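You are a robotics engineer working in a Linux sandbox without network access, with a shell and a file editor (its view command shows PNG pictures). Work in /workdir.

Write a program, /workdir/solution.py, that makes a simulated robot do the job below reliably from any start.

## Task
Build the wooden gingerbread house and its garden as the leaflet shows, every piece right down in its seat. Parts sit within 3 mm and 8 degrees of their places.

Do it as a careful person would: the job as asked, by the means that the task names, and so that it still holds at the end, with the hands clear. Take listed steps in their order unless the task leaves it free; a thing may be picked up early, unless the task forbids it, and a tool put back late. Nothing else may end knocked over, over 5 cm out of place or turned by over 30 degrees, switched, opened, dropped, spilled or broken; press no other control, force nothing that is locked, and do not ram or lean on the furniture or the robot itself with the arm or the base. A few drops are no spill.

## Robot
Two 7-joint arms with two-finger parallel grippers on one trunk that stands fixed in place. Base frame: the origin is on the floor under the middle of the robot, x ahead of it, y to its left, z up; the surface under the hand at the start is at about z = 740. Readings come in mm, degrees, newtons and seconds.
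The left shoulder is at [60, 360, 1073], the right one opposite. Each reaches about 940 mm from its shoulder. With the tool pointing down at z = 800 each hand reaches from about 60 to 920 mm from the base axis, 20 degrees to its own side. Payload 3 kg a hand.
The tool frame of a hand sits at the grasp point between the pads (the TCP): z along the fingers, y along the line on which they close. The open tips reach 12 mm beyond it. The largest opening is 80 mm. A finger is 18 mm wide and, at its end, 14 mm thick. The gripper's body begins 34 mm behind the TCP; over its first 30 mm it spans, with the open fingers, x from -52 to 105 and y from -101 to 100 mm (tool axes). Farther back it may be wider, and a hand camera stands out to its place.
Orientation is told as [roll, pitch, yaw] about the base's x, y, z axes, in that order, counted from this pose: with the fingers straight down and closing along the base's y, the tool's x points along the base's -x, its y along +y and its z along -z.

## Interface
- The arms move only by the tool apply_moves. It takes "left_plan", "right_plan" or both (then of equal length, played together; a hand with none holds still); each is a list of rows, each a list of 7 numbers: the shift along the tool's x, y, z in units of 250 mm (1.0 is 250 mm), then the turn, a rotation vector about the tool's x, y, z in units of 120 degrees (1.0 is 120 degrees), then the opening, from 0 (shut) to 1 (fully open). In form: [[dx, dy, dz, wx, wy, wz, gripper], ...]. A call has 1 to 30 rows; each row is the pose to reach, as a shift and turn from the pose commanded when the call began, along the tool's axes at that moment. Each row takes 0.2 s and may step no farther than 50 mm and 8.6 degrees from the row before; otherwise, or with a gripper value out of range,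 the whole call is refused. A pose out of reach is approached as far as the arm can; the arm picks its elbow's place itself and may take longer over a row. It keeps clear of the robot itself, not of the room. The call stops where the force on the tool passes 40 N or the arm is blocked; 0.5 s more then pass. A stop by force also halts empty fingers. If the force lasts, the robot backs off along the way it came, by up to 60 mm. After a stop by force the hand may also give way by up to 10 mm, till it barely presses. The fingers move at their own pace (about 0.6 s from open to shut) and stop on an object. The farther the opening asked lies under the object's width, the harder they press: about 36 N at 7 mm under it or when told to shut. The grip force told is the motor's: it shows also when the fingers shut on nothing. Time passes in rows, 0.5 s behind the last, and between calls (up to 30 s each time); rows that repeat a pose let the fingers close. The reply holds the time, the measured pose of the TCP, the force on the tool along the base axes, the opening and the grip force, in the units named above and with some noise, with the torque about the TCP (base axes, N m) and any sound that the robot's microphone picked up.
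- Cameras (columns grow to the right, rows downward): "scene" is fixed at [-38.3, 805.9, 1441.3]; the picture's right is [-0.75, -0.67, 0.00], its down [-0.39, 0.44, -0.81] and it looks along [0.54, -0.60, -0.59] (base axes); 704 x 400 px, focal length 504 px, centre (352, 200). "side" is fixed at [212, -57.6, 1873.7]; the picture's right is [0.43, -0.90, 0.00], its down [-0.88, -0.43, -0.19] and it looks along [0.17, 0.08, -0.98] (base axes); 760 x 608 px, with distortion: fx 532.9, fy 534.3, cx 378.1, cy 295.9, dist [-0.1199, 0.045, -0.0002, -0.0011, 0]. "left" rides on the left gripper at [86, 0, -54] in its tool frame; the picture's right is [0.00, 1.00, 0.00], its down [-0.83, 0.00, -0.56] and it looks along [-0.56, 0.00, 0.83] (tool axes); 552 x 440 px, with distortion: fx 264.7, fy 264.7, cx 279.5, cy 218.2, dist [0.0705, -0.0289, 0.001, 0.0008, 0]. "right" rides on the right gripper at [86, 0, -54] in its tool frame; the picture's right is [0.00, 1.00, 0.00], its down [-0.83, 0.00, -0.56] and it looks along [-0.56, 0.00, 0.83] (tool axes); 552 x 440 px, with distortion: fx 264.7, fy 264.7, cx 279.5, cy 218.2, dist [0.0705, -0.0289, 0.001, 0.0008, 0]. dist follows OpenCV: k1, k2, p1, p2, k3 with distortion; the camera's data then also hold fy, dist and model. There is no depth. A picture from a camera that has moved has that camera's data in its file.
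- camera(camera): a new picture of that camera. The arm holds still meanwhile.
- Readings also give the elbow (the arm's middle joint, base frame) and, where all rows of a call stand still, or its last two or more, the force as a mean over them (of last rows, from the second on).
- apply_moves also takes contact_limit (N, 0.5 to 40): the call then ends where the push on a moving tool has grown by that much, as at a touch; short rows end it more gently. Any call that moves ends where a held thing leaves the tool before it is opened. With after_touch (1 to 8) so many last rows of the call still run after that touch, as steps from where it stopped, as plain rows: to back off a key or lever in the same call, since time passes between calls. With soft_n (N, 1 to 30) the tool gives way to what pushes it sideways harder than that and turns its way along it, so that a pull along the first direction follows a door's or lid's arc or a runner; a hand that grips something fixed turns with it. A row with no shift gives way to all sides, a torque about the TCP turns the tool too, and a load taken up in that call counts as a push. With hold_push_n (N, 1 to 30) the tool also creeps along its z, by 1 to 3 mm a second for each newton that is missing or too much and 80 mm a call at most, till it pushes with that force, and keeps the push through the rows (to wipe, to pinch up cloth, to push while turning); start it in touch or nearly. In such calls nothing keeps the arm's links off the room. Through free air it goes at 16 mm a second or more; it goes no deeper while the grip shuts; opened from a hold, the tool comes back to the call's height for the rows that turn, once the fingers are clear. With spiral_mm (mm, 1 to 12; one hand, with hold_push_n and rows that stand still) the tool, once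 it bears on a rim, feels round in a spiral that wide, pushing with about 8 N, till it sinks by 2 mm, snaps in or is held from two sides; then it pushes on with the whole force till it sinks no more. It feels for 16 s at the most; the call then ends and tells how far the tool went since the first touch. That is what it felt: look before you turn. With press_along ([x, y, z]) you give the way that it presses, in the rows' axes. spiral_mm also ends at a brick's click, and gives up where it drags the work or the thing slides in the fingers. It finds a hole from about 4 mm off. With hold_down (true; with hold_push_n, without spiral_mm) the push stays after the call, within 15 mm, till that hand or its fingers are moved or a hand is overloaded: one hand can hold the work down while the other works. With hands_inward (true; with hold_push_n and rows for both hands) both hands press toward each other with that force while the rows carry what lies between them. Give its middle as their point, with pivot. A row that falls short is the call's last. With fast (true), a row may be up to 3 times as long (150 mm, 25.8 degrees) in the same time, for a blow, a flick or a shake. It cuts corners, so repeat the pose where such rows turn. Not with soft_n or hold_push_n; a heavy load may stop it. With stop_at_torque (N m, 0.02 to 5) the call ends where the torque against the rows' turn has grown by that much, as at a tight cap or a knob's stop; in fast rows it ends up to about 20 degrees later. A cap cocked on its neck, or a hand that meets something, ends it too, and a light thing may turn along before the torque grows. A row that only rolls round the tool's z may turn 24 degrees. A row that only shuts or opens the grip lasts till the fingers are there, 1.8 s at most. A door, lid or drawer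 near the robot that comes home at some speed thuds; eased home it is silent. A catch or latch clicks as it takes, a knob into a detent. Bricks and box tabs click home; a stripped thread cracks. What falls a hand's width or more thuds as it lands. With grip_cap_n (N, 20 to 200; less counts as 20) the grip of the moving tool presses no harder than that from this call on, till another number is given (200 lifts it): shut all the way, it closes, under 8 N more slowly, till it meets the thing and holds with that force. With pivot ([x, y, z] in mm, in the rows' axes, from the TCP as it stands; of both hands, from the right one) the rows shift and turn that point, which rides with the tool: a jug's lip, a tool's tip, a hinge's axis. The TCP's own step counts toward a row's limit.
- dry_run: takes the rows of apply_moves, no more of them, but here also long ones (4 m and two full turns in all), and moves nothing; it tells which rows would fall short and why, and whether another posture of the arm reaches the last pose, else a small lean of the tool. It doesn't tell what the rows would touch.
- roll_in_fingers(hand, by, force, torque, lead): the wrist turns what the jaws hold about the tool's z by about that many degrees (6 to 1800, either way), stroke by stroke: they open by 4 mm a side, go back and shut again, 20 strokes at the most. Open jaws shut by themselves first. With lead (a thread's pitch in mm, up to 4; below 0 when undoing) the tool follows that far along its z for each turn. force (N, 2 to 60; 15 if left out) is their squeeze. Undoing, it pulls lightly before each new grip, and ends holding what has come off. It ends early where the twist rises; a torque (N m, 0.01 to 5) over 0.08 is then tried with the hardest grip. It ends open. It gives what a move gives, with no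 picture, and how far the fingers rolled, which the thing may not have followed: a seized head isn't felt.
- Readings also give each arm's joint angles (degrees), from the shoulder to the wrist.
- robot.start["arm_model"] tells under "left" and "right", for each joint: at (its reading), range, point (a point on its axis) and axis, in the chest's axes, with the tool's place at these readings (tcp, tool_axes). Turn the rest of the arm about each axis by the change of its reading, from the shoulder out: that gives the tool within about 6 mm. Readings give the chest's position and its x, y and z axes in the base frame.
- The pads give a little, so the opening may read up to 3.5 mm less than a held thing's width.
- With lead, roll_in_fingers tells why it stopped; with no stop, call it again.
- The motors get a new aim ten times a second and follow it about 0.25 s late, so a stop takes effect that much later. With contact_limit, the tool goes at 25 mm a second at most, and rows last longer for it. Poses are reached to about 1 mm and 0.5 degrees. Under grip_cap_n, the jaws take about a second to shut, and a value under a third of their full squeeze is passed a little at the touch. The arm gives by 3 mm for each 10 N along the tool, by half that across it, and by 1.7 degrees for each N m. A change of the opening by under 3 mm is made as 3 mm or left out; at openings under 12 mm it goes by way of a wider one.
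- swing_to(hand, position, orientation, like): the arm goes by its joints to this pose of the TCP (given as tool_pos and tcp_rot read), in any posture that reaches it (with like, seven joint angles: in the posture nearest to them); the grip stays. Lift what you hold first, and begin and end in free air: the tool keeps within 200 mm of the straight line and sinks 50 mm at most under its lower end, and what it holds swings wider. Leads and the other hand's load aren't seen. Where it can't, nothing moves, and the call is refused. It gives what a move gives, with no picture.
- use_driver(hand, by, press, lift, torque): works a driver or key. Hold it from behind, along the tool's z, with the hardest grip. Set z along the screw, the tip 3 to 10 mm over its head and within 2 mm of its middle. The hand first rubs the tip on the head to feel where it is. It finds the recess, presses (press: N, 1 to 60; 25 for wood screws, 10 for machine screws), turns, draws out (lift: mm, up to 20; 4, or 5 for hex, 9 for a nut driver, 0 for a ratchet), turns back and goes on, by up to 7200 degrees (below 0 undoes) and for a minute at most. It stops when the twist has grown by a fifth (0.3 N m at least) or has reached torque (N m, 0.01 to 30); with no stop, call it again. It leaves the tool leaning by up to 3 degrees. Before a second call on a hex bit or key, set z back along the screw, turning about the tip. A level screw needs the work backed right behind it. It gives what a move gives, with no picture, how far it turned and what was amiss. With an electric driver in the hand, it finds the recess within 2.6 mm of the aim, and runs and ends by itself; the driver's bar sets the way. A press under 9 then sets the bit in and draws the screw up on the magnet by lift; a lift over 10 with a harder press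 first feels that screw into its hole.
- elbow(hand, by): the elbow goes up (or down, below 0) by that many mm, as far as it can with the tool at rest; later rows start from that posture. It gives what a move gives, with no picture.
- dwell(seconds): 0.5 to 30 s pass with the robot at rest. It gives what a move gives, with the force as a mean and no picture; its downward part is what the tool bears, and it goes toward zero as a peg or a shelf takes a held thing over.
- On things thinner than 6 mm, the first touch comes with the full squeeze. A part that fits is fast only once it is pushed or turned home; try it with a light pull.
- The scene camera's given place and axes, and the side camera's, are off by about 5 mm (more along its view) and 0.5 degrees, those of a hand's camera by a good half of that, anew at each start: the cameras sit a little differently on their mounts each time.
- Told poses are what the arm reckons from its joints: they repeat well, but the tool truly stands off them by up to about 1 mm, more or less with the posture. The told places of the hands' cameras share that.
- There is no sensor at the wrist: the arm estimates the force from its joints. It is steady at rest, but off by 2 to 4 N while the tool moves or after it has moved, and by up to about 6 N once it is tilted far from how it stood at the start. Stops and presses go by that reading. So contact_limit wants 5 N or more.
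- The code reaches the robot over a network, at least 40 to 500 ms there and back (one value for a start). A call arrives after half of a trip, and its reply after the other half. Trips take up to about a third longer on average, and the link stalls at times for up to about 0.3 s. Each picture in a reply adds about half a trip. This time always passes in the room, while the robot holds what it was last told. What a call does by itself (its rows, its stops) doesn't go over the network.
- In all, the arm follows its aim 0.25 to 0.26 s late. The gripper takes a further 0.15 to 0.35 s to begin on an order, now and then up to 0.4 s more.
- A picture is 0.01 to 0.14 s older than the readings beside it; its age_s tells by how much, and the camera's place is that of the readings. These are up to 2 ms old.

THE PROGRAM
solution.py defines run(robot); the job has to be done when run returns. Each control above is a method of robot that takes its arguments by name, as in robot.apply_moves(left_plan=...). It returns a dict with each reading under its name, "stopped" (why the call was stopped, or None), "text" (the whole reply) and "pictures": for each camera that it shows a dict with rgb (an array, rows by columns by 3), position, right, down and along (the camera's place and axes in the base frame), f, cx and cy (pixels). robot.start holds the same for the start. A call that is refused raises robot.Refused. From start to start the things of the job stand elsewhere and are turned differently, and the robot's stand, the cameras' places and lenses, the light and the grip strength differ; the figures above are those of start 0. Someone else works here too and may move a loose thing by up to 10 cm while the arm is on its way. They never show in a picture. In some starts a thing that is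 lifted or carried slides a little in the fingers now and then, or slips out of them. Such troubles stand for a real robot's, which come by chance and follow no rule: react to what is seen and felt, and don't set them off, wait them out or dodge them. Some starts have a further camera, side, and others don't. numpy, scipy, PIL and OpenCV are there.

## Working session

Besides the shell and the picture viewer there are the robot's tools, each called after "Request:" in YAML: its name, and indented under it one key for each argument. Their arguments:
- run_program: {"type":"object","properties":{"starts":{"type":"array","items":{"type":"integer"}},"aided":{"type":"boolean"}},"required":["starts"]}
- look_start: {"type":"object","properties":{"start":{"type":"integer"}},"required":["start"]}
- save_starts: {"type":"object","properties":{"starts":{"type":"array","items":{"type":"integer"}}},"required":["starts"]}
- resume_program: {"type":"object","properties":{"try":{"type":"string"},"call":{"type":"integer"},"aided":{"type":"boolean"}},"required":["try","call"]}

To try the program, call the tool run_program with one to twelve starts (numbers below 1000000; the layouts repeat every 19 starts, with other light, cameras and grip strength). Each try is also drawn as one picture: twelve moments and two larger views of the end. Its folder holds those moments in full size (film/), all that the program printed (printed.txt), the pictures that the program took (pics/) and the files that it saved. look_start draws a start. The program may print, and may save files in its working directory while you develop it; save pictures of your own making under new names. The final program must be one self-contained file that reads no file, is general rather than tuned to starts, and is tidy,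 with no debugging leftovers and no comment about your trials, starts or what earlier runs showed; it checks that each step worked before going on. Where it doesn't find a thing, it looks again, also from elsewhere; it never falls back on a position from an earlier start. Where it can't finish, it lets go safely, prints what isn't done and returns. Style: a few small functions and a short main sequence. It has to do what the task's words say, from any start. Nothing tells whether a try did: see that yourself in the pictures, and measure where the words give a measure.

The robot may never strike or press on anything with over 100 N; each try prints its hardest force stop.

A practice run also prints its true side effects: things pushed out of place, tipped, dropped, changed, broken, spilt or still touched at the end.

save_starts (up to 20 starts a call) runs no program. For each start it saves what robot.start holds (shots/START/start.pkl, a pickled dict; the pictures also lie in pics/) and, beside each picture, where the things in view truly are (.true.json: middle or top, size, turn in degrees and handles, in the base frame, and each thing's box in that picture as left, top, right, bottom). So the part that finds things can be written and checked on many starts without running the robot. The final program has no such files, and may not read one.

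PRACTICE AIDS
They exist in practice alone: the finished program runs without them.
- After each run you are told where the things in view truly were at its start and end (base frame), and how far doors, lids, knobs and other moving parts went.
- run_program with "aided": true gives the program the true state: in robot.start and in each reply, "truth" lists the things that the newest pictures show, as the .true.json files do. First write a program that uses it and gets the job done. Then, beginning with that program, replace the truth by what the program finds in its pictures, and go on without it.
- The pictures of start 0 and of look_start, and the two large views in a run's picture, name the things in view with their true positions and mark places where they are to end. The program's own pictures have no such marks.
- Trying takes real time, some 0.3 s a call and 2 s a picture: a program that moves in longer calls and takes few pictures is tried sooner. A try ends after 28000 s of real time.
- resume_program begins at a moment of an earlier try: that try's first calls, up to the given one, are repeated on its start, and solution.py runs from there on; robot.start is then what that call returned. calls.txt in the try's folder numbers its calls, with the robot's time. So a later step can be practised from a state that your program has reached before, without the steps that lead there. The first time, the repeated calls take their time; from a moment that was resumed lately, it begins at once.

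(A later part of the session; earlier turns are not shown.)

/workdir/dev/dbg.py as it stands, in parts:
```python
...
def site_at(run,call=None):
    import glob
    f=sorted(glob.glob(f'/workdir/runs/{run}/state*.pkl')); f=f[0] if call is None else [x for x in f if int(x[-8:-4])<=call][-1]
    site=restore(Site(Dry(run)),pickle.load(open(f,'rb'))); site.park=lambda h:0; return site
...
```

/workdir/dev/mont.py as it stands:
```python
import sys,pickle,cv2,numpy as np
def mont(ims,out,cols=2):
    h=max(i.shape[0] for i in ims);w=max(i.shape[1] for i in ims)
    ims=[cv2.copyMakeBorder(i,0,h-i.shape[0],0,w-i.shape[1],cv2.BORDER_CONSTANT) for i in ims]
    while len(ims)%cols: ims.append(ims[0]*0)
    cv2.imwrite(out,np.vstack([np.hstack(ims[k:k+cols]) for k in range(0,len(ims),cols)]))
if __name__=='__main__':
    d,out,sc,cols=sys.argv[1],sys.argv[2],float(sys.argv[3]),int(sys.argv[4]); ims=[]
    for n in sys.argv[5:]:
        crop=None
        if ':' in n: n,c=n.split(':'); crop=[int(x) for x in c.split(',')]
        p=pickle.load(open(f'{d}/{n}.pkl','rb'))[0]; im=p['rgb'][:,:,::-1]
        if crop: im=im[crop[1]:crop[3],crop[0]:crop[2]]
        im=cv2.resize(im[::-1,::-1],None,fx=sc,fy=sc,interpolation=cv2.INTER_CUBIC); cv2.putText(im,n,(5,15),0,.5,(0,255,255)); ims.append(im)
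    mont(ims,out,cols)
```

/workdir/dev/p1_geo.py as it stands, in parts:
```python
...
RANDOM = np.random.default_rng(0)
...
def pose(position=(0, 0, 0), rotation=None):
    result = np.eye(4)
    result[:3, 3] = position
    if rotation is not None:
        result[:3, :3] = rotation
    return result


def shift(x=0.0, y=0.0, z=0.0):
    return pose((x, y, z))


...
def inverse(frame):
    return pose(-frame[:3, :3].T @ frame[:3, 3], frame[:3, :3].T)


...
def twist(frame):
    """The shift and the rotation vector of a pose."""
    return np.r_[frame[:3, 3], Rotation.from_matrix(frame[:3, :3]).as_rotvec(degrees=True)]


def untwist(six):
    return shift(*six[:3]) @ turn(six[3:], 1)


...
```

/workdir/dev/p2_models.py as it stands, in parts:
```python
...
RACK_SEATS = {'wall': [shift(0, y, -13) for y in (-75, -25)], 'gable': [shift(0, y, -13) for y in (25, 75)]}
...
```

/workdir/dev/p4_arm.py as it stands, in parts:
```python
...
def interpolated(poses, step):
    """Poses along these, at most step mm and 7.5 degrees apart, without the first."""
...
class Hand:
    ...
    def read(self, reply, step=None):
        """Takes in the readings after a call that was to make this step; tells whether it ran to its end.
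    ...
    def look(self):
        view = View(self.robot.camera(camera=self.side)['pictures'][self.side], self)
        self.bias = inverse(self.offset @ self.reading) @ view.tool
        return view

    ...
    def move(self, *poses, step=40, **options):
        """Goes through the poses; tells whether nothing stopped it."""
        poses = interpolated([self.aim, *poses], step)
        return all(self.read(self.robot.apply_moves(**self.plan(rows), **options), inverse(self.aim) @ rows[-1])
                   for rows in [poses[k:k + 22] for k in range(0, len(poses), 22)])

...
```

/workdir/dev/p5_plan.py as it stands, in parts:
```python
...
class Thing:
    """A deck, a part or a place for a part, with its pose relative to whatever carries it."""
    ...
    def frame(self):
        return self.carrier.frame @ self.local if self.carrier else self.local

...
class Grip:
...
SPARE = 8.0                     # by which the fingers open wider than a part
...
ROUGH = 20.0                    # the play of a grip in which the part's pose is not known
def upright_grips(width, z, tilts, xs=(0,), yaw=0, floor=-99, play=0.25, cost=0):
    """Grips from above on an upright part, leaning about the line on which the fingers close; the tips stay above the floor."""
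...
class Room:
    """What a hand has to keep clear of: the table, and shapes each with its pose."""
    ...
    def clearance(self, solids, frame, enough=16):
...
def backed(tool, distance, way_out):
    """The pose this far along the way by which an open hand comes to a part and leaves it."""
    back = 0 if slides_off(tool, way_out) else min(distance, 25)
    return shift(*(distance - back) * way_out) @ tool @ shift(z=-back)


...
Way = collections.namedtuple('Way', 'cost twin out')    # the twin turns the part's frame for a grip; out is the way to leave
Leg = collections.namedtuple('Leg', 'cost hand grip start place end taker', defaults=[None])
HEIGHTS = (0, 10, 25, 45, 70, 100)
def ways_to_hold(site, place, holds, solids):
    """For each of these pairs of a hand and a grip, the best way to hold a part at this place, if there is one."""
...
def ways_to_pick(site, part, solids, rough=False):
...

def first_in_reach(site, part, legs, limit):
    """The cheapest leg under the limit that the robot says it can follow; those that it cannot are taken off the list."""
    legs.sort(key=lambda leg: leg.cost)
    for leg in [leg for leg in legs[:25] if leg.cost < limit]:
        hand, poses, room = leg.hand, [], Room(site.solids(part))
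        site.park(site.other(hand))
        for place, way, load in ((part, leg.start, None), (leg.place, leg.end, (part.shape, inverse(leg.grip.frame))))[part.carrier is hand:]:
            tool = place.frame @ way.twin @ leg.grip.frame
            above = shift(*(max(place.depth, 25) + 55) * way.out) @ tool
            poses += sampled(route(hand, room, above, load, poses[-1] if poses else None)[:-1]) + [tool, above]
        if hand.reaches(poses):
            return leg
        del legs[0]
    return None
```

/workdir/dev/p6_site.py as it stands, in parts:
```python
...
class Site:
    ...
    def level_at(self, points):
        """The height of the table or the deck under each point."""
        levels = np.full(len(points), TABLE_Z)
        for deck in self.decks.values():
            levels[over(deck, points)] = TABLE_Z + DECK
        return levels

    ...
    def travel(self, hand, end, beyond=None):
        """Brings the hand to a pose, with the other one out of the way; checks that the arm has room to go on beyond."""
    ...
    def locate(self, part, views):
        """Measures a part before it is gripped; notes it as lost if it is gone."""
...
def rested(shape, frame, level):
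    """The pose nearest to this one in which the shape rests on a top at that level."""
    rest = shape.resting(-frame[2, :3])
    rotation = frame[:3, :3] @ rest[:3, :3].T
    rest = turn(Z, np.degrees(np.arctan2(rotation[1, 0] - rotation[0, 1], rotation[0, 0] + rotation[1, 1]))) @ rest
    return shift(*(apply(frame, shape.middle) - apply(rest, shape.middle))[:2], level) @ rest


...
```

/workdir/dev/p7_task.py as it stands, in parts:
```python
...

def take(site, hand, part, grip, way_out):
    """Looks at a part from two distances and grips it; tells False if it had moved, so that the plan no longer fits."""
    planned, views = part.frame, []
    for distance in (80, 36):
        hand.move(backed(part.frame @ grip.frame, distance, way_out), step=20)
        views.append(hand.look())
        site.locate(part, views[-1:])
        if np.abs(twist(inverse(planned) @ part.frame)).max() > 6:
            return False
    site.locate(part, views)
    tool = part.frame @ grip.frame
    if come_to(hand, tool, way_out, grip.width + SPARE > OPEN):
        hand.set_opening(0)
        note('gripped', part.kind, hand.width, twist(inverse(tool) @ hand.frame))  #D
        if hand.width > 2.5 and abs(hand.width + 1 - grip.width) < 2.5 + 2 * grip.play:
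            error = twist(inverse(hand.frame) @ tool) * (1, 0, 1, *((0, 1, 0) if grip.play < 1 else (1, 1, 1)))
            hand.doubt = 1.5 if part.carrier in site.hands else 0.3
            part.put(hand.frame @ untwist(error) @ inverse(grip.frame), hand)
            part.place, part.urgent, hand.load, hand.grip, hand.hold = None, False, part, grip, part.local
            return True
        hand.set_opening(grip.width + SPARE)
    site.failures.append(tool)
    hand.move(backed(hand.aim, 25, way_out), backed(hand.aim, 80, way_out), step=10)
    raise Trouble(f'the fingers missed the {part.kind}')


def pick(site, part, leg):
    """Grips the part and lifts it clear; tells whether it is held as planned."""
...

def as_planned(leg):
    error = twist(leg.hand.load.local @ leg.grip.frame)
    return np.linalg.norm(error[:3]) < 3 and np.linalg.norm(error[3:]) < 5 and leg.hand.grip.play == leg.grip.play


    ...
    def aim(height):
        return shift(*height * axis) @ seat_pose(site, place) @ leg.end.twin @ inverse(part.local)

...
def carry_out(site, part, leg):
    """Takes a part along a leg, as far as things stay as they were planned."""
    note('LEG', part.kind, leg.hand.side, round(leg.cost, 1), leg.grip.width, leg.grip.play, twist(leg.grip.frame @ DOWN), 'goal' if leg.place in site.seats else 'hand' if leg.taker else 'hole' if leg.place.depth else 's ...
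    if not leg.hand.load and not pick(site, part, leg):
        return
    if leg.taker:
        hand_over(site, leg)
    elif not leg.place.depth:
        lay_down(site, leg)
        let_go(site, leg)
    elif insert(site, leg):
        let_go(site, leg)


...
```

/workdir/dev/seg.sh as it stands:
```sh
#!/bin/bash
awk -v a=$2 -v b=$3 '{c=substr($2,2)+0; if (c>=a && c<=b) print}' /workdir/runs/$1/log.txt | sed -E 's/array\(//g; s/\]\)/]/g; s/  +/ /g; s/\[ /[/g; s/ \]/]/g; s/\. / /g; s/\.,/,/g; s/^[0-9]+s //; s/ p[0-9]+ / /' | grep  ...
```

View /workdir/runs/020_start9/film.png

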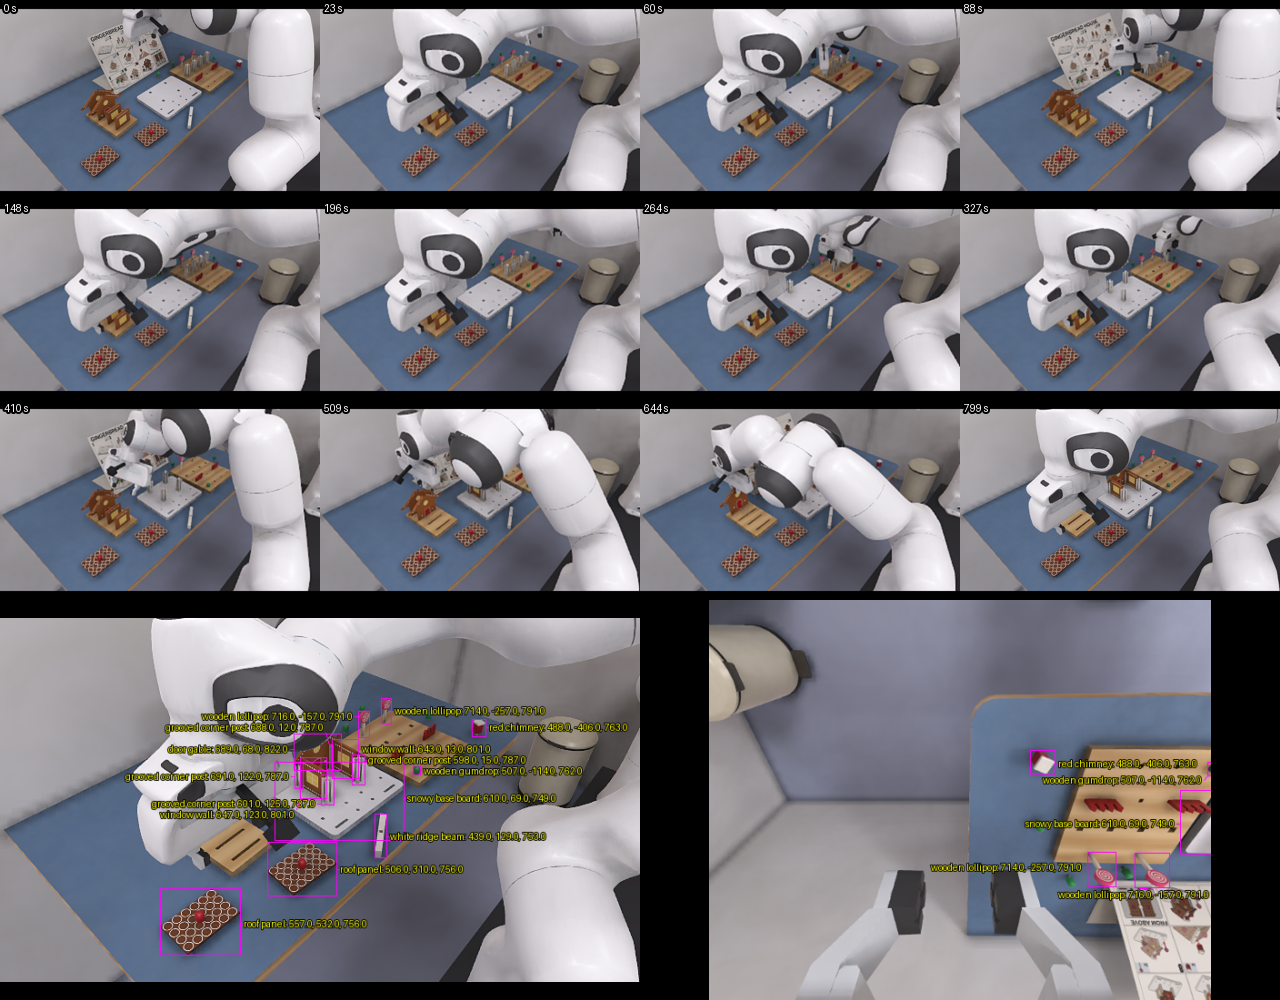

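```bash
cd /workdir/dev; ./seg.sh 020_start9 283 330 "zzz" 200; ./seg.sh 020_start10 192 295 "follow" 200;  ./seg.sh 020_start11 306 372 "follow" 200; cat ovs.py
```

```text
c283 stop apply_moves the held thing left the tool [-2.1, 1.6, -1.4] 
c283 TROUBLE the gable slipped out of the fingers 
c293 follow rack [-0.41 0.33 0.71 0.23 0.23 -0.05] 0.79 #122
c293 follow board [-0.08 0.19 0.29 -0.27 -0.21 -0.05] 0.79 #123
c293 refit post [-0.1 0.1 0.77 -0.01 -0.01 0.94] 0.8 #124
c293 refit post [0.16 -0.93 0.49 0.1 -0.11 0.81] 0.75 #125
c293 refit post [-1.19 0.08 0.09 0.2 0.2 0.39] 0.73 #126
c293 refit post [0.28 0.24 -0.25 -0.05 -0.48 -1.11] 0.77 #127
c293 refit roof [-1.06 0.74 -0.74 -0.07 0.06 0.02] 0.83 #128
c293 search gable [([787, 165, 778.], 0.26, 0.68), ([787, 165, 778.], 0.26, 0.61), ([787, 165, 776.], 0.27, 0.56), ([791, 164, 767.], 0.04, 0.3)] #129
c300 follow rack [0.06 -0.13 0.21 -0.16 -0.01 0.] 0.76 #130
c300 follow board [-0.03 0.16 0.26 -0.06 -0.2 -0.11] 0.81 #131
c300 search gable [([787, 165, 778.], 0.26, 0.72), ([787, 165, 778.], 0.26, 0.66), ([787, 165, 778.], 0.26, 0.66), ([787, 165, 778.], 0.26, 0.65)] #132
c301 LEG gable left 23.6 22 2 [71.72 9.16 77.17 -89.99 17.92 9.51] hand 
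c304 refit gable [-0.22 -2.15 -0.3 0.04 -0.18 -0.67] 0.85 #133
c306 refit gable [-0.83 -0.81 -0.44 0.23 0.04 -0.1] 0.82 #134
c306 refit gable [-0.42 -1.16 -0.27 0.05 0.02 0.26] 0.85 #135
c311 TROUBLE the fingers missed the gable 
c313 LEG gable left 21.7 22 2 [-62.67 12.99 80.02 -78.17 20.3 -45.86] spot 
c316 refit gable [-0.5 -2.42 -0.23 0.58 -0.05 -1.12] 0.87 #136
c318 refit gable [-0.44 -1.55 -0.45 -0.09 -0.02 0.05] 0.71 #137
c318 refit gable [-0.79 -1.42 -0.39 0.07 0.02 -0.14] 0.81 #138
c322 gripped gable 0.0 [0.14 0.04 0.2 0.33 0.01 -0.12] 
c324 TROUBLE the fingers missed the gable 
c326 LEG gable left 0.0 6 0.25 [0 0 108 0 -0 0.] goal 
c329 follow rack [0.48 -0.01 0.73 -0.15 0.02 0.07] 0.86 #139
c329 refit gable [0.83 -0.01 -0.33 -0.04 -0.58 0.05] 0.71 #140
c192 stop apply_moves the held thing left the tool [1.6, 1.0, 0.7] 
c192 TROUBLE the wall slipped out of the fingers 
c205 refit post [-0.5 0.1 0.03 0.12 -0.08 0.04] 0.84 #85
c205 refit post [0.09 0.38 0.32 -0.04 -0.27 0.57] 0.72 #86
c205 refit gable [0.71 1.41 0.41 0.75 -0.66 -0.51] 0.31 #87
c205 refit gable [0.35 0.3 -0.22 0.14 -0.2 -0.01] 0.82 #88
c205 refit roof [-0.02 0.44 0.36 -0.02 0.14 -0.14] 0.89 #89
c205 refit gumdrop [-0.08 0.34 0.13 -0.02 0.01 0.23] 0.7 #90
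c205 search wall [([538, 305, 762.], 0.0, 1.08), ([538, 305, 762.], 0.0, 1.08), ([538, 305, 762.], 0.0, 1.08), ([538, 305, 762.], 0.0, 1.04)] #91
c211 search wall [([538, 305, 762.], 0.0, 1.15), ([538, 305, 762.], 0.01, 1.1), ([538, 305, 762.], 0.01, 1.1), ([538, 305, 762.], 0.01, 1.09)] #94
c212 LEG wall left 13.1 66 20.0 [-20.4 -12.3 80.32 66.37 20.06 -61.62] spot 
c215 refit wall [0.89 -0.06 -0.74 -0.13 -0.1 0.] 0.86 #95
c217 refit wall [-0.19 -0.17 -0.3 0.08 0.14 0.02] 0.85 #96
c217 refit wall [-0.22 -0.23 0.92 0.04 -0.19 0.05] 0.86 #97
c221 gripped wall 0.0 [-0.1 -0.14 -2.06 0.12 0.06 -0.27] 
c223 TROUBLE the fingers missed the wall 
c225 LEG wall left 12.8 63 20.0 [-21.21 -11.5 78.63 26.4 -75.92 96.2] spot 
c229 refit wall [0.33 1.17 0.33 -0.09 -0.31 -0.09] 0.11 #98
c229 search wall [([534, 280, 743.], -0.0, 0.0), ([537, 279, 743.], 0.0, 0.0), ([539, 285, 761.], -0.0, 0.0), ([535, 280, 743.], 0.0, 0.0)] #99
c229 TROUBLE the wall is not where it was 
c242 refit post [0.27 0.22 -0.13 0.01 0 0.07] 0.86 #102
c242 refit post [-0.08 -0.08 -0.07 -0.04 0.13 -0.47] 0.78 #103
c242 refit gable [-0.26 0.72 1.01 0.54 0.24 -0.1] 0.3 #104
c242 refit gable [0.32 -0.11 -0.12 -0.06 -0.17 -0.03] 0.78 #105
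c242 refit roof [0.27 -0.14 -0.65 -0.05 0.02 -0.] 0.9 #106
c242 search wall [([534, 280, 757.], 0.28, 1.02), ([534, 280, 757.], 0.28, 1.02), ([534, 280, 757.], 0.28, 1.02), ([534, 280, 757.], 0.28, 0.97)] #107
c250 search wall [([534, 280, 757.], 0.28, 1.11), ([534, 280, 757.], 0.28, 1.11), ([534, 280, 757.], 0.28, 1.11), ([534, 280, 757.], 0.28, 1.11)] #110
c262 refit gable [-0.65 0.52 -0.2 0.25 0.32 0.13] 0.76 #113
c262 refit roof [-0.14 0.06 0.27 0.05 0.05 -0.04] 0.88 #114
c262 refit wall [0.01 0.25 0.2 -0.04 0.05 -0.46] 0.88 #115
c262 search gable [([615, 323, 808.], 1.0, 0.6), ([615, 323, 808.], 1.0, 0.58), ([616, 324, 803.], 1.0, 0.3), ([624, 318, 761.], 0.0, -0.0)] #116
c274 search gable [([615, 323, 808.], 1.0, 0.59), ([615, 323, 808.], 1.0, 0.58), ([617, 325, 808.], 0.99, 0.3), ([613, 320, 802.], 0.99, 0.21)] #119
c275 LEG wall left 10.7 65 20.0 [31.65 14.21 65.51 -65.94 3.08 -33.36] spot 
c279 refit wall [0.5 -0.77 -0.56 0.34 -0.09 0.28] 0.86 #120
c281 refit wall [-0.07 -0.57 0.01 0.25 0.04 -0.27] 0.89 #121
c281 refit wall [0.09 -0.78 -0.29 -0.1 -0.02 0.05] 0.88 #122
c285 gripped wall 0.0 [0.35 0.44 -0.47 -0.1 -0.13 0.32] 
c287 TROUBLE the fingers missed the wall 
c289 LEG wall left 10.6 61 20.0 [29.45 12.94 73.79 -61.02 -6.72 -45.04] spot 
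c292 refit wall [-0.07 0 -0.49 0.17 -0.43 -0.59] 0.11 #123
c292 search wall [([525, 252, 742.], 0.0, 1.26), ([525, 252, 742.], 0.0, 1.26), ([525, 252, 742.], 0.0, 1.26), ([524, 252, 742.], -0.0, 0.79)] #124
c292 refit wall [-0.01 -0.9 0 -0 0 0.] 0.91 #125
c292 TROUBLE no grip brings the wall any further 
c294 END cpu 214.14 wall 776.18 rss 289 
c306 stop apply_moves the held thing left the tool [1.2, -0.4, -1.1] 
c306 TROUBLE the gable slipped out of the fingers 
c317 refit post [0.15 0.21 -0.28 -0.09 -0.15 -1.13] 0.85 #139
c317 refit post [0.6 0.11 -0.33 0.01 -0.18 -0.53] 0.88 #140
c317 refit gable [-0.19 -0.12 -0.37 -0.12 0.14 0.04] 0.85 #141
c317 search gable [([752, 332, 754.], -0.18, 1.04), ([752, 332, 754.], -0.18, 0.93), ([752, 332, 754.], -0.18, 0.93), ([752, 332, 754.], -0.18, 0.93)] #142
c327 search gable [([752, 332, 754.], -0.18, 1.08), ([752, 332, 754.], -0.18, 0.98), ([752, 332, 754.], -0.18, 0.97), ([751, 332, 755.], -0.18, 0.93)] #145
c328 LEG gable left 0.0 6 0.25 [0 0 108 0 -0 0.] goal 
c331 refit gable [0.14 0.45 -0.05 0.27 -0.43 0.01] 0.86 #147
c333 refit gable [-0.27 0.12 -0.04 0.08 0.1 -0.02] 0.8 #149
c333 refit gable [0.48 -0.11 -0.31 -0.04 -0.07 -0.04] 0.84 #151
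c337 gripped gable 5.3 [-0.21 -0.46 -0.21 -0.02 -0.1 0.35] 
c341 load gable [0.11 0.01 0.04 -0.02 -0 -0.06] 0.93 still 0.93 #152
c343 load gable [0.14 0 0.14 -0.01 -0.03 -0.06] 0.94 still 0.94 #154
c348 pushed gable True [0.02 -0.5 0.91 0.25 -0.42 -0.14] 
c352 refit gable [-0.44 0.7 -0.1 0.29 0.1 -0.05] 0.83 #157
c352 left gable 0.83 1 [-0.44 0.7 -0 0.29 0.1 -0.05] 
c353 LEG gable left 16.1 22 2 [66.72 12.74 78.74 -90.62 52.3 -26.32] hand 
c356 refit gable [-0.62 -2.22 -0.22 -0.87 0.1 -0.18] 0.77 #158
c358 refit gable [0.2 0.15 0.16 0.1 -0.05 -0.08] 0.76 #159
c358 refit gable [-0.03 -0.17 -0.03 -0.04 0 0.03] 0.76 #160
c362 gripped gable 0.0 [-0.15 -0.26 0.22 0 -0.13 -0.06] 
c364 TROUBLE the fingers missed the gable 
c366 LEG gable left 20.1 22 2 [66.63 12.77 78.77 -90.66 51.94 -25.94] hand 
c369 refit gable [0.05 -0.81 0.31 -0.24 0.09 0.06] 0.11 #161
c369 search gable [([760, 317, 743.], 0.0, 0.4), ([761, 317, 743.], -0.0, 0.39), ([761, 317, 743.], -0.0, 0.0), ([752, 317, 743.], 0.0, 0.0)] #162
c369 refit gable [0.15 -0.2 0.37 0.02 -0.08 -0.01] 0.45 #163
c369 TROUBLE no grip brings the gable any further 
c371 END cpu 224.6 wall 892.64 rss 273 
import sys,cv2,numpy as np
run=sys.argv[1]; args=sys.argv[2:]; crop=None
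if ',' in args[0]: crop=list(map(int,args[0].split(','))); args=args[1:]
ims=[]
for a in args:
    im=cv2.imread(f'/workdir/runs/{run}/ov{int(a):04d}.jpg')
    if crop: im=im[crop[1]:crop[3],crop[0]:crop[2]]
    im=np.ascontiguousarray(im); cv2.putText(im,a,(5,30),0,1,(0,255,255),2); ims.append(im)
n=len(ims); c=min(n,2 if n in(2,4) else 3)
while len(ims)%c: ims.append(ims[0]*0)
M=np.vstack([np.hstack(ims[k:k+c]) for k in range(0,len(ims),c)]); s=min(1,1400/M.shape[1],1100/M.shape[0])
cv2.imwrite('/tmp/m.png',cv2.resize(M,None,fx=s,fy=s,interpolation=cv2.INTER_AREA))
```

```bash
cd /workdir/dev; python ovs.py 020_start9 132 134 137; cp /tmp/m.png /tmp/a.png; python ovs.py 020_start10 94 96 124; cp /tmp/m.png /tmp/b.png; python ovs.py 020_start11 145 159 162; python -c "
import cv2,numpy as np
cv2.imwrite('/tmp/m.png',np.vstack([cv2.imread(f'/tmp/{x}.png') for x in 'abm']))"
```

```text
(no output)
```

View /tmp/m.png

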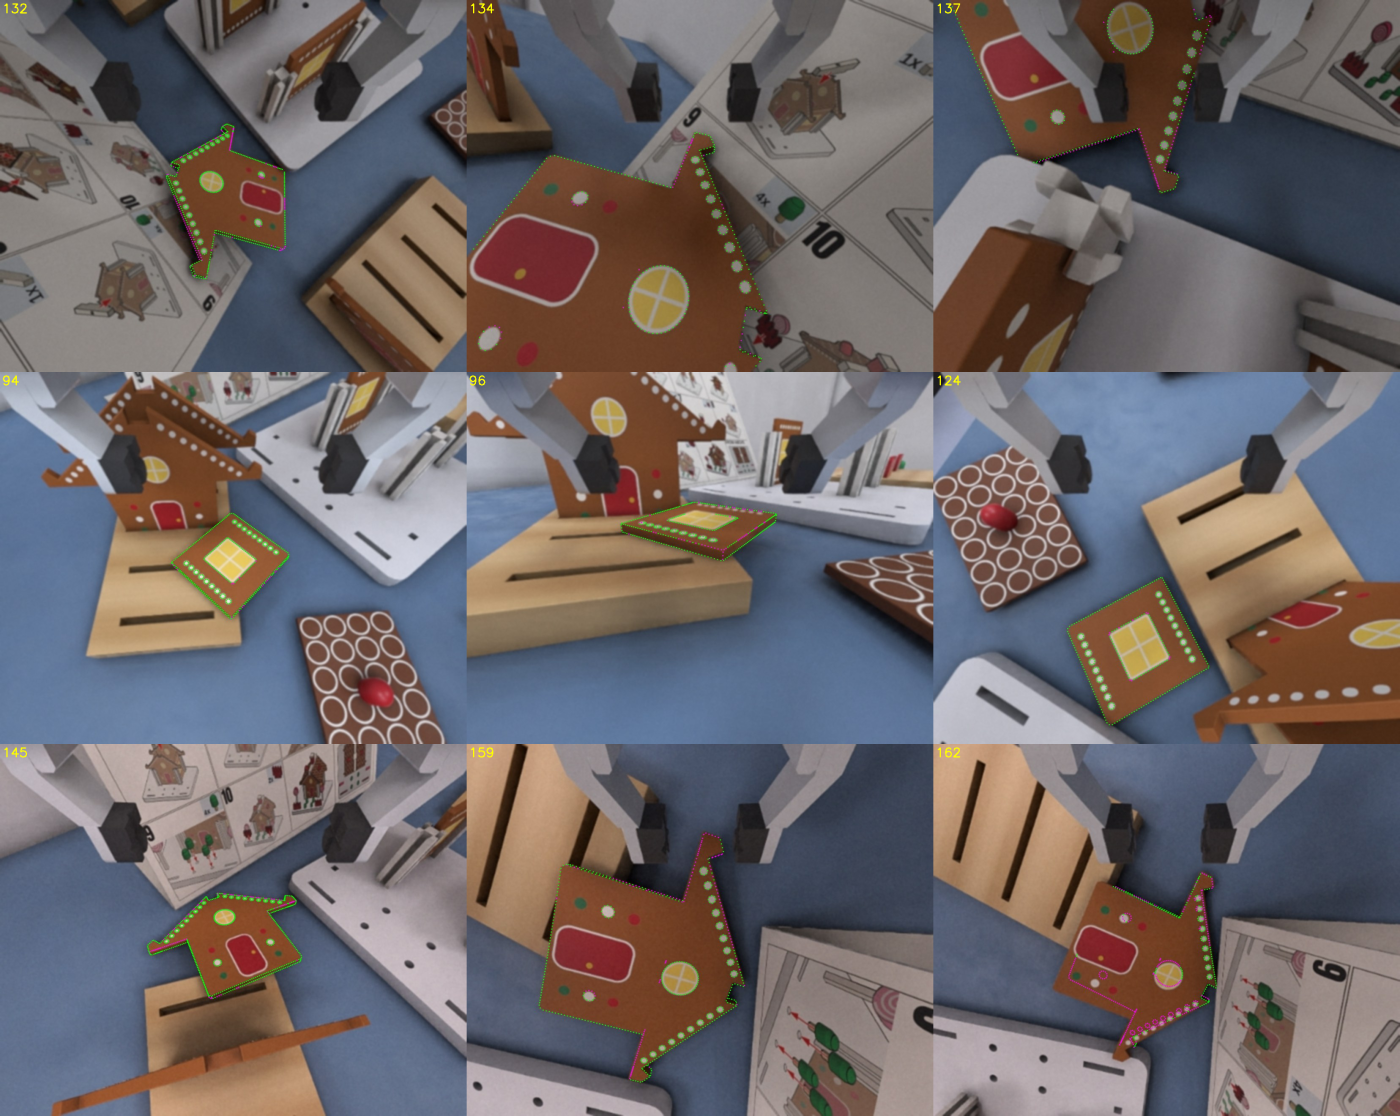

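```bash
cd /workdir/dev; for r in ../runs/*/; do [ -f $r/log.txt ] && awk -v r=$(basename $r) '/LEG (gable|wall)/{p=($0 !~ / 6 0.25 /); if(p){sub(/^[0-9]+s /,""); print r, $0}; next} /LEG/{p=0} p&&/gripped|TROUBLE|load/{sub(/^[0-9]+s /,""); print "      ", $0}' $r/log.txt; done | sed -E 's/  +/ /g' | cut -c1-150 | tail -70; cat t56.py; cat dbg.py
```

```text
 c364 p108 load wall [-0.11 0.04 -0.06 0.18 -0.01 -0.03] 0.84 still 0.84 #140
 c374 p110 gripped wall 5.5 [-0.01 -0.3 -0.05 -0.05 -0.03 0.16] 
 c378 p111 load wall [-0.12 -0.07 -0.29 -0.05 0.11 -0.1 ] 0.9 still 0.9 #144
019_start6 c499 p146 LEG gable left 4.2 6 2 [ -24. 0. 104. 0.14 0. -180. ] goal 
 c508 p148 gripped gable 5.6 [ 0.11 0.07 0.18 0.07 -0.07 0.1 ] 
 c511 p149 load gable [-0.12 -0.01 0.05 -0.01 -0.95 -0.05] 0.87 still 0.87 #188
 c513 p150 load gable [ 0.05 -0. 0.16 -0.03 -0.26 -0.02] 0.91 still 0.91 #189
 c515 p151 load gable [ 0.01 -0. 0.15 0.01 0.16 0. ] 0.9 still 0.9 #191
 c521 p152 load gable [-0.1 0.01 0.09 0.12 0.01 0.04] 0.85 still 0.85 #193
019_start7 c184 p50 LEG wall right 20.0 79 2 [ -0. 0. 72. -52.58 52.58 78.42] hole 
 c195 p52 gripped wall 78.4 [-0.27 0.39 0.22 -0.1 0.15 -0.26] 
 c198 p53 load wall [ 0.13 0. -0.12 -0.04 -0.05 0.26] 0.71 still 0.71 #82
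 c199 p53 TROUBLE the wall slipped out of the fingers 
019_start7 c246 p74 LEG wall right 18.5 79 2 [ 0. 10.33 9.4 -62.8 -62.8 -73.2 ] hand 
 c257 p76 gripped wall 78.0 [ 0.18 0.25 -0.16 -0.24 -0.22 0.04] 
 c260 p77 load wall [-0.56 0.08 0.06 0.24 -0.14 -0.02] 0.79 still 0.79 #102
 c263 p78 load wall [-0.45 0.03 0.07 0.18 -0.07 -0.06] 0.83 still 0.83 #103
 c273 p80 gripped wall 5.6 [-0.3 0.24 0.06 0.25 -0.02 -0.03] 
 c277 p81 load wall [-0. -0.07 -0.13 0.07 0.11 -0.14] 0.92 still 0.92 #107
019_start7 c427 p123 LEG gable left 13.4 22 2 [ 67.74 9.69 78.43 -2.22 -108.75 -113.3 ] hand 
 c436 p125 gripped gable 17.5 [-0.38 -0.42 -0.59 0.16 -0.11 0.07] 
 c439 p126 load gable [-6.21 -0.51 -2.31 -0.43 15.62 -7.88] 0.7 MOVED 0.23 #166
019_start7 c440 p126 LEG gable left 9.8 22 2 [ 73.42 7.76 78. -11.26 -120.92 -124.19] hand 
 c441 p126 TROUBLE the gable slipped out of the fingers 
019_start7 c462 p135 LEG gable left 11.7 22 2 [ 66.65 12.09 78.77 6.58 -102.95 -110. ] spot 
 c471 p137 gripped gable 0.0 [ 0.12 0.17 0.22 0.07 -0.21 -0.09] 
 c473 p137 TROUBLE the fingers missed the gable 
019_start7 c500 p142 LEG gable left 22.1 22 2 [-69.49 11.73 77.87 -87.26 -5. -22.2 ] hand 
 c503 p143 TROUBLE the gable is not where it was 
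019_start7 c648 p170 LEG gable left 7.3 18 20.0 [ 74.56 6.27 77.9 -100.51 20.61 -19.27] spot 
 c658 p172 gripped gable 14.7 [-0.11 0.32 0.21 0.23 -0.22 0.31] 
020_start10 c212 p58 LEG wall left 13.1 66 20.0 [-20.4 -12.3 80.32 66.37 20.06 -61.62] spot 
 c221 p60 gripped wall 0.0 [-0.1 -0.14 -2.06 0.12 0.06 -0.27] 
 c223 p60 TROUBLE the fingers missed the wall 
020_start10 c225 p60 LEG wall left 12.8 63 20.0 [-21.21 -11.5 78.63 26.4 -75.92 96.2 ] spot 
 c229 p61 TROUBLE the wall is not where it was 
020_start10 c275 p82 LEG wall left 10.7 65 20.0 [ 31.65 14.21 65.51 -65.94 3.08 -33.36] spot 
 c285 p84 gripped wall 0.0 [ 0.35 0.44 -0.47 -0.1 -0.13 0.32] 
 c287 p84 TROUBLE the fingers missed the wall 
020_start10 c289 p84 LEG wall left 10.6 61 20.0 [ 29.45 12.94 73.79 -61.02 -6.72 -45.04] spot 
 c292 p85 TROUBLE no grip brings the wall any further 
020_start11 c185 p51 LEG wall left 11.3 6 2 [ 30. 0. 43. -0. 104.68 -0. ] hand 
 c194 p53 gripped wall 5.3 [ 0.27 0.02 -0.02 -0.04 0.01 -0.04] 
 c197 p54 load wall [-0.07 -0.02 -0.04 0.1 -0.04 -0.11] 0.95 still 0.95 #93
 c200 p55 load wall [-0.26 0.05 -0.05 -0.04 0.23 -0.01] 0.95 still 0.95 #94
 c210 p57 gripped wall 5.3 [ 0.19 0.37 -0.14 0.03 0. 0.05] 
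 c214 p58 load wall [-0.3 -0.06 -0.54 -0.06 0.29 -0.08] 0.95 still 0.95 #98
020_start11 c353 p96 LEG gable left 16.1 22 2 [ 66.72 12.74 78.74 -90.62 52.3 -26.32] hand 
 c362 p98 gripped gable 0.0 [-0.15 -0.26 0.22 0. -0.13 -0.06] 
 c364 p98 TROUBLE the fingers missed the gable 
020_start11 c366 p98 LEG gable left 20.1 22 2 [ 66.63 12.77 78.77 -90.66 51.94 -25.94] hand 
 c369 p99 TROUBLE no grip brings the gable any further 
020_start7 c286 p85 LEG gable left 1.3 6 2 [-24. 0. 104. -0. 0.03 0. ] goal 
 c295 p87 gripped gable 5.9 [-0.08 0.41 -0.05 0.04 0.03 0.37] 
 c298 p88 load gable [-0.01 0.03 0.07 -0.1 -0.21 0.06] 0.99 still 0.99 #123
 c301 p89 load gable [ 0. -0.03 0.04 -0.08 0. 0.06] 0.96 still 0.96 #124
 c303 p90 load gable [-0. -0.01 0.05 0.01 -0.04 0.01] 0.98 still 0.98 #126
 c309 p91 load gable [-0.01 0.01 0.04 0.09 -0.16 -0. ] 0.97 still 0.97 #128
020_start7 c348 p104 LEG gable left 12.5 22 2 [ 68.84 7.61 78.08 -14.29 -115.83 -116.93] hand 
 c357 p106 gripped gable 17.1 [ 0.38 0.31 -0.38 -0.01 -0.01 0. ] 
 c360 p107 load gable [-4.21 -0.19 -1.07 -1.06 7.72 -5.53] 0.72 MOVED 0.27 #147
020_start7 c361 p107 LEG gable left 9.6 22 2 [ 73.26 6.63 77.3 -17.55 -122.25 -123.47] hand 
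 c364 p108 load gable [-0.35 -0.02 -0.07 -0.08 0.45 -0.07] 0.88 still 0.88 #148
 c374 p110 gripped gable 5.9 [-0.15 -0.29 -0.14 0.1 -0.03 -0.02] 
 c378 p111 load gable [ 0.17 -0.02 0.18 0.03 -0.28 -0.09] 0.94 still 0.94 #152
020_start9 c301 p79 LEG gable left 23.6 22 2 [ 71.72 9.16 77.17 -89.99 17.92 9.51] hand 
 c311 p81 TROUBLE the fingers missed the gable 
020_start9 c313 p81 LEG gable left 21.7 22 2 [-62.67 12.99 80.02 -78.17 20.3 -45.86] spot 
 c322 p83 gripped gable 0.0 [ 0.14 0.04 0.2 0.33 0.01 -0.12] 
 c324 p83 TROUBLE the fingers missed the gable 
from dbg import *
import glob,re
for d in sorted(glob.glob('/workdir/runs/01[2-9]_start*'))+sorted(glob.glob('/workdir/runs/02*_start*')):
    run=os.path.basename(d)
    if not os.path.exists(d+'/log.txt'): continue
    L=open(d+'/log.txt').read().split('\n'); R=None; n=sum(' gripped ' in l for l in L); out=[]
    for i,l in enumerate(L):
        if 'slipped out' in l:
            R=R or replies(run); c=int(l.split()[1][1:]); g=[x for x in L[:i] if ' gripped ' in x]
            if not g: continue
            g=g[-1]; cg=int(g.split()[1][1:])
            side=[x[:-5] for x in R[c-1][1] if x.endswith('_plan')]
            if not side: continue
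            a,b=(np.array(R[k-1][2][side[0]+'_tool_pos']) for k in (cg,c))
            s=[x for x in L[i:] if ' search ' in x][:2]
            m=s and re.search(r'array\(\[(.*?)\]\), (-?[\d.]+)',s[-1])
            out.append(f"{l.split()[5]} up{b[2]-a[2]:.0f} far{np.linalg.norm((b-a)[:2]):.0f}"+(f" ->z{m[1].split(',')[2].strip()} u{m[2]}" if m else ''))
    print(run,n,out)
import pickle,json,sys,time,os
def note(*a,**k):
    if VERBOSE: print(*a)
VERBOSE=False; OFFSET=0
def dump_state(s): pass
for f in ('p1_geo','p2_models','p3_vision','p4_arm','p5_plan','p6_site','p7_task'):
    if os.path.exists(f'/workdir/dev/{f}.py'): exec(compile(open(f'/workdir/dev/{f}.py').read(),f'/workdir/dev/{f}.py','exec'))
from mont import mont
np.set_printoptions(precision=2,suppress=True,linewidth=170)
def load(run,n): return pickle.load(open(f'/workdir/runs/{run}/{n}.pkl','rb'))
def truth(i): return json.load(open(f'/workdir/shots/{i%19}/pics/000_scene.true.json'))['things']
def overlay(view,items,sc=3,crop=True,others=(),fingers=True,pad=25):
    im=cv2.resize(view.image[:,:,::-1].astype(np.uint8),None,fx=sc,fy=sc,interpolation=cv2.INTER_CUBIC); allp=[]
    for shape,T in items:
        idx=visible_edges(shape,T,view,others)
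        if not len(idx): continue
        px=view.project(apply(inverse(view.camera)@T,shape.edges[idx])); allp.append(px)
        _,_,_,off,st=match_edges(shape,T,view,idx,1.5)
        for p,o,s in zip(px,off,st):
            cv2.circle(im,(int((p[0]+.5)*sc*8-4),int((p[1]+.5)*sc*8-4)),9 if sc>1.5 else 4,(0,255,0) if abs(o)<1 and s>.4 else (255,0,255),-1,cv2.LINE_AA,3)
    if crop and allp:
        a=np.concatenate(allp); lo=(np.maximum(a.min(0)-pad,0)*sc).astype(int); hi=((a.max(0)+pad)*sc).astype(int); im=im[lo[1]:hi[1],lo[0]:hi[0]]
    return np.ascontiguousarray(im[::-1,::-1])
def fitin(im,w,h):
    s=min(w/im.shape[1],h/im.shape[0],1); return cv2.resize(im,None,fx=s,fy=s,interpolation=cv2.INTER_AREA)
def reading(o,side): return pose(o[side+'_tool_pos'],Rotation.from_euler('xyz',o[side+'_tcp_rot'],degrees=True).as_matrix()@np.diag([-1,1,-1.]))
def tpose(t,z): return shift(t['centre'][0],t['centre'][1],z)@turn(Z,t['yaw'])
def true_decks(i):
    t=truth(i); B=tpose(t[0],758)
    c=np.mean([x['centre'] for x in t[1:5]],0); d=np.subtract(t[4]['centre'],t[1]['centre']); Tr=shift(c[0],c[1],758)@turn(Z,np.degrees(np.arctan2(d[1],d[0])))@shift(y=-35)
    c=np.mean([x['centre'] for x in t[5:9]],0); d=np.subtract(t[8]['centre'],t[5]['centre']); Rk=shift(c[0],c[1],758)@turn(Z,np.degrees(np.arctan2(d[1],d[0]))-90)
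    return B,Tr,Rk

class H:
    def __init__(s,mount=MOUNT,width=80): s.mount=mount; s.width=width; s.tint=np.array([-.165,.205]); s.offset=pose()
def survey_views(i):
    hs={'left':H(),'right':H()}; vs={'left':[],'right':[]}
    for s,p,o in load(f'005_start{i}','survey'): vs[s].append(View(p,hs[s]))
    return hs,vs
def replies(run):
    out=[]
    with open(f'/workdir/runs/{run}/replies.pkl','rb') as f:
        while True:
            try: out.append(pickle.load(f))
            except EOFError: return out
def show_calls(run,a,b):
    for n,(name,k,r) in enumerate(replies(run),1):
        if a<=n<=b:
            s=[x[:-5] for x in k if x.endswith('_plan')] or [k.get('camera',k.get('hand','left'))]; s=s[0]
            rows=k.get(s+'_plan',[])
            print(n,name,s,len(rows),{x:y for x,y in k.items() if not x.endswith('_plan')},'t',r.get('t'),r.get(s+'_tool_pos'),r.get(s+'_tcp_rot'),'F',r.get(s+'_ft_force'),'w',r.get(s+'_width'),r.get(s+'_grip_force'),(r.get('stopped') or '')[:70])

_d=open('/workdir/dev/d_debug.py').read(); exec(_d[_d.index('def _all'):_d.index('def load_state')])
class Dry:
    def __init__(s,run): s.start=pickle.load(open(f'/workdir/runs/{run}/start.pkl','rb'))
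    def dry_run(s,**k): return {'text':''}
    Refused=KeyError
def site_at(run,call=None):
    import glob
    f=sorted(glob.glob(f'/workdir/runs/{run}/state*.pkl')); f=f[0] if call is None else [x for x in f if int(x[-8:-4])<=call][-1]
    site=restore(Site(Dry(run)),pickle.load(open(f,'rb'))); site.park=lambda h:0; return site
def views_in(run,site,calls,R=None):
    R=R or replies(run); out=[]
    for c in calls:
        name,k,r=R[c-1]; side=k['camera']; h=site.hands[side=='right']
        last=[x[2] for x in R[:c] if x[0] in('apply_moves','swing_to')][-1]; h.load=None; h.read(last)
        p=dict(r['pictures'][side]); p['rgb']=cv2.imdecode(p['rgb'],1); out.append(View(p,h))
    return out
```

```bash
cd /workdir/dev; OMP_NUM_THREADS=1 python t56.py 2>&1 | grep -v "\[\]" | cut -c1-260
```

```text
012_start5 25 ['roof up51 far0 ->z756. u1.0']
013_start9 24 ['beam up170 far21 ->z762. u-0.25']
017_start14 27 ['post up39 far0 ->z767. u0.0', 'gumdrop up70 far224 ->z749. u0.0', 'gumdrop up43 far513 ->z750. u0.0']
017_start16 22 ['post up62 far118 ->z762. u-0.26']
018_start19 23 ['gable up39 far0 ->z808. u1.0', 'chimney up41 far0 ->z751. u0.06']
018_start20 26 ['post up67 far201 ->z750. u-0.0', 'chimney up76 far47 ->z751. u0.06', 'lollipop up63 far96 ->z770. u0.19', 'fence up164 far161 ->z764. u1.0']
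019_start5 16 ['post up67 far260 ->z751. u-0.0', 'wall up119 far163 ->z755. u0.06', 'wall up118 far105 ->z795. u-0.0', 'roof up75 far41 ->z757. u1.0']
019_start6 21 ['post up49 far122 ->z800. u1.0', 'post up68 far402 ->z769. u0.0', 'wall up100 far57 ->z762. u-0.0', 'wall up81 far35 ->z762. u-0.0', 'gable up106 far147 ->z813. u0.52', 'gable up151 far87 ->z790. u0.77', 'roof up82 far99 ->z756. u1.0', 'roof up1
019_start7 18 ['wall up58 far18 ->z792. u0.79', 'wall up68 far47 ->z759. u-0.1', 'gable up143 far112 ->z762. u0.01', 'gable up147 far101 ->z760. u-0.25']
019_start8 16 ['beam up186 far204 ->z753. u-1.0', 'roof up194 far301 ->z755. u-0.89', 'roof up189 far157 ->z810. u-0.11']
020_start10 8 ['wall up122 far77 ->z762. u0.0']
020_start11 12 ['wall up138 far323 ->z780. u-0.0', 'gable up110 far19 ->z808. u1.0', 'gable up74 far100 ->z754. u-0.18']
020_start7 18 ['gable up137 far140 ->z822. u1.0', 'gable up74 far65 ->z759. u-0.18', 'beam up137 far203 ->z747. u-0.0', 'roof up191 far256 ->z765. u0.92', 'roof up174 far74 ->z771. u1.0']
020_start9 11 ['wall up80 far16 ->z788. u1.0', 'gable up117 far201 ->z778. u0.26']
```

```bash
cd /workdir/dev; mkdir -p old5; cp p*.py d_debug.py old5/; python - <<'E'
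s=open('p5_plan.py').read()
s=s.replace("""Leg = collections.namedtuple('Leg', 'cost hand grip start place end taker', defaults=[None])""","""Leg = collections.namedtuple('Leg', 'cost hand grip start place end taker drags', defaults=[None, False])""")
s=s.replace("""def first_in_reach(""",'''def drag_spots(site, part, room):
    """Spots nearby to which a lying plate can be dragged without meeting anything; the nearest first."""
    centre, moves = pose(part.middle), RANDOM.normal(size=(500, 6)) * (60, 60, 0, 0, 0, 30)
    for six in sorted(moves[np.abs(moves[:, 5]) < 65], key=np.linalg.norm):
        path = [centre @ untwist(share * six) @ inverse(centre) @ part.frame for share in np.linspace(0.1, 1, 8)]
        middle = part.middle + six[:3]
        end = rested(part.shape, path[-1], site.level_at(middle[None])[0])
        if (middle[:2] > site.bounds[0] + 60).all() and (middle[:2] < site.bounds[1] - 60).all() and end[2, 3] < middle[2] + 2 \\
                and all(room.clearance(part.shape, shift(z=2.5) @ frame, 1) > 0 for frame in [end, *path]):
            yield Thing(part.kind, end)


def plan_drag(site, part):
    """A leg that drags a lying plate, under two fingertips, to a spot where it can be gripped."""
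    solids, up = site.solids(part), part.frame[:3, 1] * np.sign(part.frame[2, 1])
    if part.kind not in RACK_SEATS or part.carrier or up[2] < 0.85:
        return None
    face = inverse(part.frame) @ pose(part.middle + 3 * up, Rotation.align_vectors([up], [Z])[0].as_matrix())
    grips = [Grip(face @ grip.frame, grip.width, 0, ROUGH) for yaw in range(0, 360, 20)
             for grip in upright_grips(24, 0, (-25, 0, 25, 40), yaw=yaw, floor=1)]
    start, legs = ways_to_hold(site, part, list(itertools.product(site.hands, grips)), solids), []
    for number, spot in enumerate(itertools.islice(drag_spots(site, part, Room(solids)), 60 if start else 0)):
        onward = [way.cost + grip.cost for (_, grip), way in ways_to_pick(site, spot, solids).items()]
        legs += [Leg(start[hand, grip].cost + way.cost + 2 * min(onward) + number / 6, hand, grip, start[hand, grip], spot, way, drags=True)
                 for (hand, grip), way in (ways_to_hold(site, spot, start, solids) if onward else {}).items()]
    return first_in_reach(site, part, legs, np.inf)


def first_in_reach(''')
open('p5_plan.py','w').write(s)
s=open('p7_task.py').read()
a=s.index("def take(site"); b=s.index("    tool = part.frame @ grip.frame\n    if come_to")
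s=s[:a]+'''def approach(site, hand, part, grip, way_out):
    """Looks at a part from two distances; tells False if it has moved, so that the plan no longer fits."""
    planned, views = part.frame, []
    for distance in (80, 36):
        hand.move(backed(part.frame @ grip.frame, distance, way_out), step=20)
        views.append(hand.look())
        site.locate(part, views[-1:])
        if np.abs(twist(inverse(planned) @ part.frame)).max() > 6:
            return False
    site.locate(part, views)
    return True


def take(site, hand, part, grip, way_out):
    """Grips a part; tells False if it had moved."""
    if not approach(site, hand, part, grip, way_out):
        return False
'''+s[b:]
s=s.replace('''def as_planned(leg):''','''def drag(site, part, leg):
    """Presses two fingertips lightly on a lying plate and draws it along."""
    hand, tool = leg.hand, part.frame @ leg.grip.frame
    hand.opening = leg.grip.width + SPARE
    site.travel(hand, backed(tool, 80, leg.start.out), tool)
    if not approach(site, hand, part, leg.grip, leg.start.out):
        return
    hand.move(backed(tool, 25, leg.start.out), step=10)
    hand.move(tool, shift(z=-8) @ tool, step=2, contact_limit=7)
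    for target in interpolated([tool, leg.place.frame @ leg.grip.frame], 20):
        target[2, 3] = hand.aim[2, 3]
        hand.move(target, step=2, hold_push_n=7, press_along=(-hand.frame[2, :3]).tolist())
    hand.move(shift(z=70) @ hand.aim, step=10)
    part.local = leg.place.frame
    site.locate(part, [hand.look()])


def as_planned(leg):''')
s=s.replace("""    if not leg.hand.load and not pick(site, part, leg):
        return
    if leg.taker:""","""    if leg.drags:
        drag(site, part, leg)
    elif not leg.hand.load and not pick(site, part, leg):
        return
    elif leg.taker:""")
s=s.replace("'goal' if leg.place in site.seats else","'drag' if leg.drags else 'goal' if leg.place in site.seats else")
open('p7_task.py','w').write(s)
E
cat > t61.py <<'E'
from dbg import *
for run,c in (('020_start9',313),('020_start9',379),('020_start10',212),('020_start10',275),('020_start10',294),('020_start11',353),('020_start11',371)):
    site=site_at(run,c); site.margin=2.5
    ps=[t for t in site.things+site.lost if t.kind in RACK_SEATS and not t.place]
    part=[p for p in ps if abs(p.frame[2,1])>.5][0]
    if part not in site.things: site.things.append(part)
    t=time.time(); n=len(list(drag_spots(site,part,Room(site.solids(part))))); t1=time.time()-t
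    leg=plan_drag(site,part)
    print(run,c,part.kind,part.middle,part.frame[2,:3],'spots',n,round(t1,1),round(time.time()-t,1),leg and (leg.cost,leg.hand.side,leg.place.middle,twist(leg.place.frame@inverse(part.frame))[3:],(part.frame@leg.grip.frame)[:3,2]))
E
OMP_NUM_THREADS=1 python t61.py
```

```text
020_start9 313 gable [787.21 165.26 777.46] [0.41 0.87 0.26] spots 0 0.8 2.6 None
020_start9 379 gable [791.66 174.66 772.75] [0.34 0.91 0.23] spots 0 0.8 2.3 None
020_start10 212 wall [537.63 304.81 761.71] [-0. -1.  0.] spots 64 1.3 51.0 (np.float64(15.396327996633325), 'left', array([495.61, 380.02, 761.  ]), array([-0.08, -0.05, 39.91]), array([ 0.32, -0.27, -0.91]))
020_start10 275 wall [534.34 280.38 757.06] [-0.06  0.96  0.28] spots 8 0.6 9.4 (np.float64(16.06430604381957), 'left', array([508.77, 265.18, 743.  ]), array([-12.73,  10.52,  -6.74]), array([ 0.48, -0.06, -0.88]))
020_start10 294 wall [524.52 252.41 742.13] [0. 1. 0.] spots 4 0.6 6.4 (np.float64(17.06481514266736), 'right', array([484.75, 254.96, 743.  ]), array([-0.03, -0.  , -4.37]), array([ 0.32, -0.27, -0.91]))
020_start11 353 gable [751.58 331.82 754.15] [ 0.03  0.98 -0.18] spots 0 0.6 2.2 None
020_start11 371 gable [760.82 317.22 743.27] [-0.  1. -0.] spots 0 0.8 2.4 None
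```

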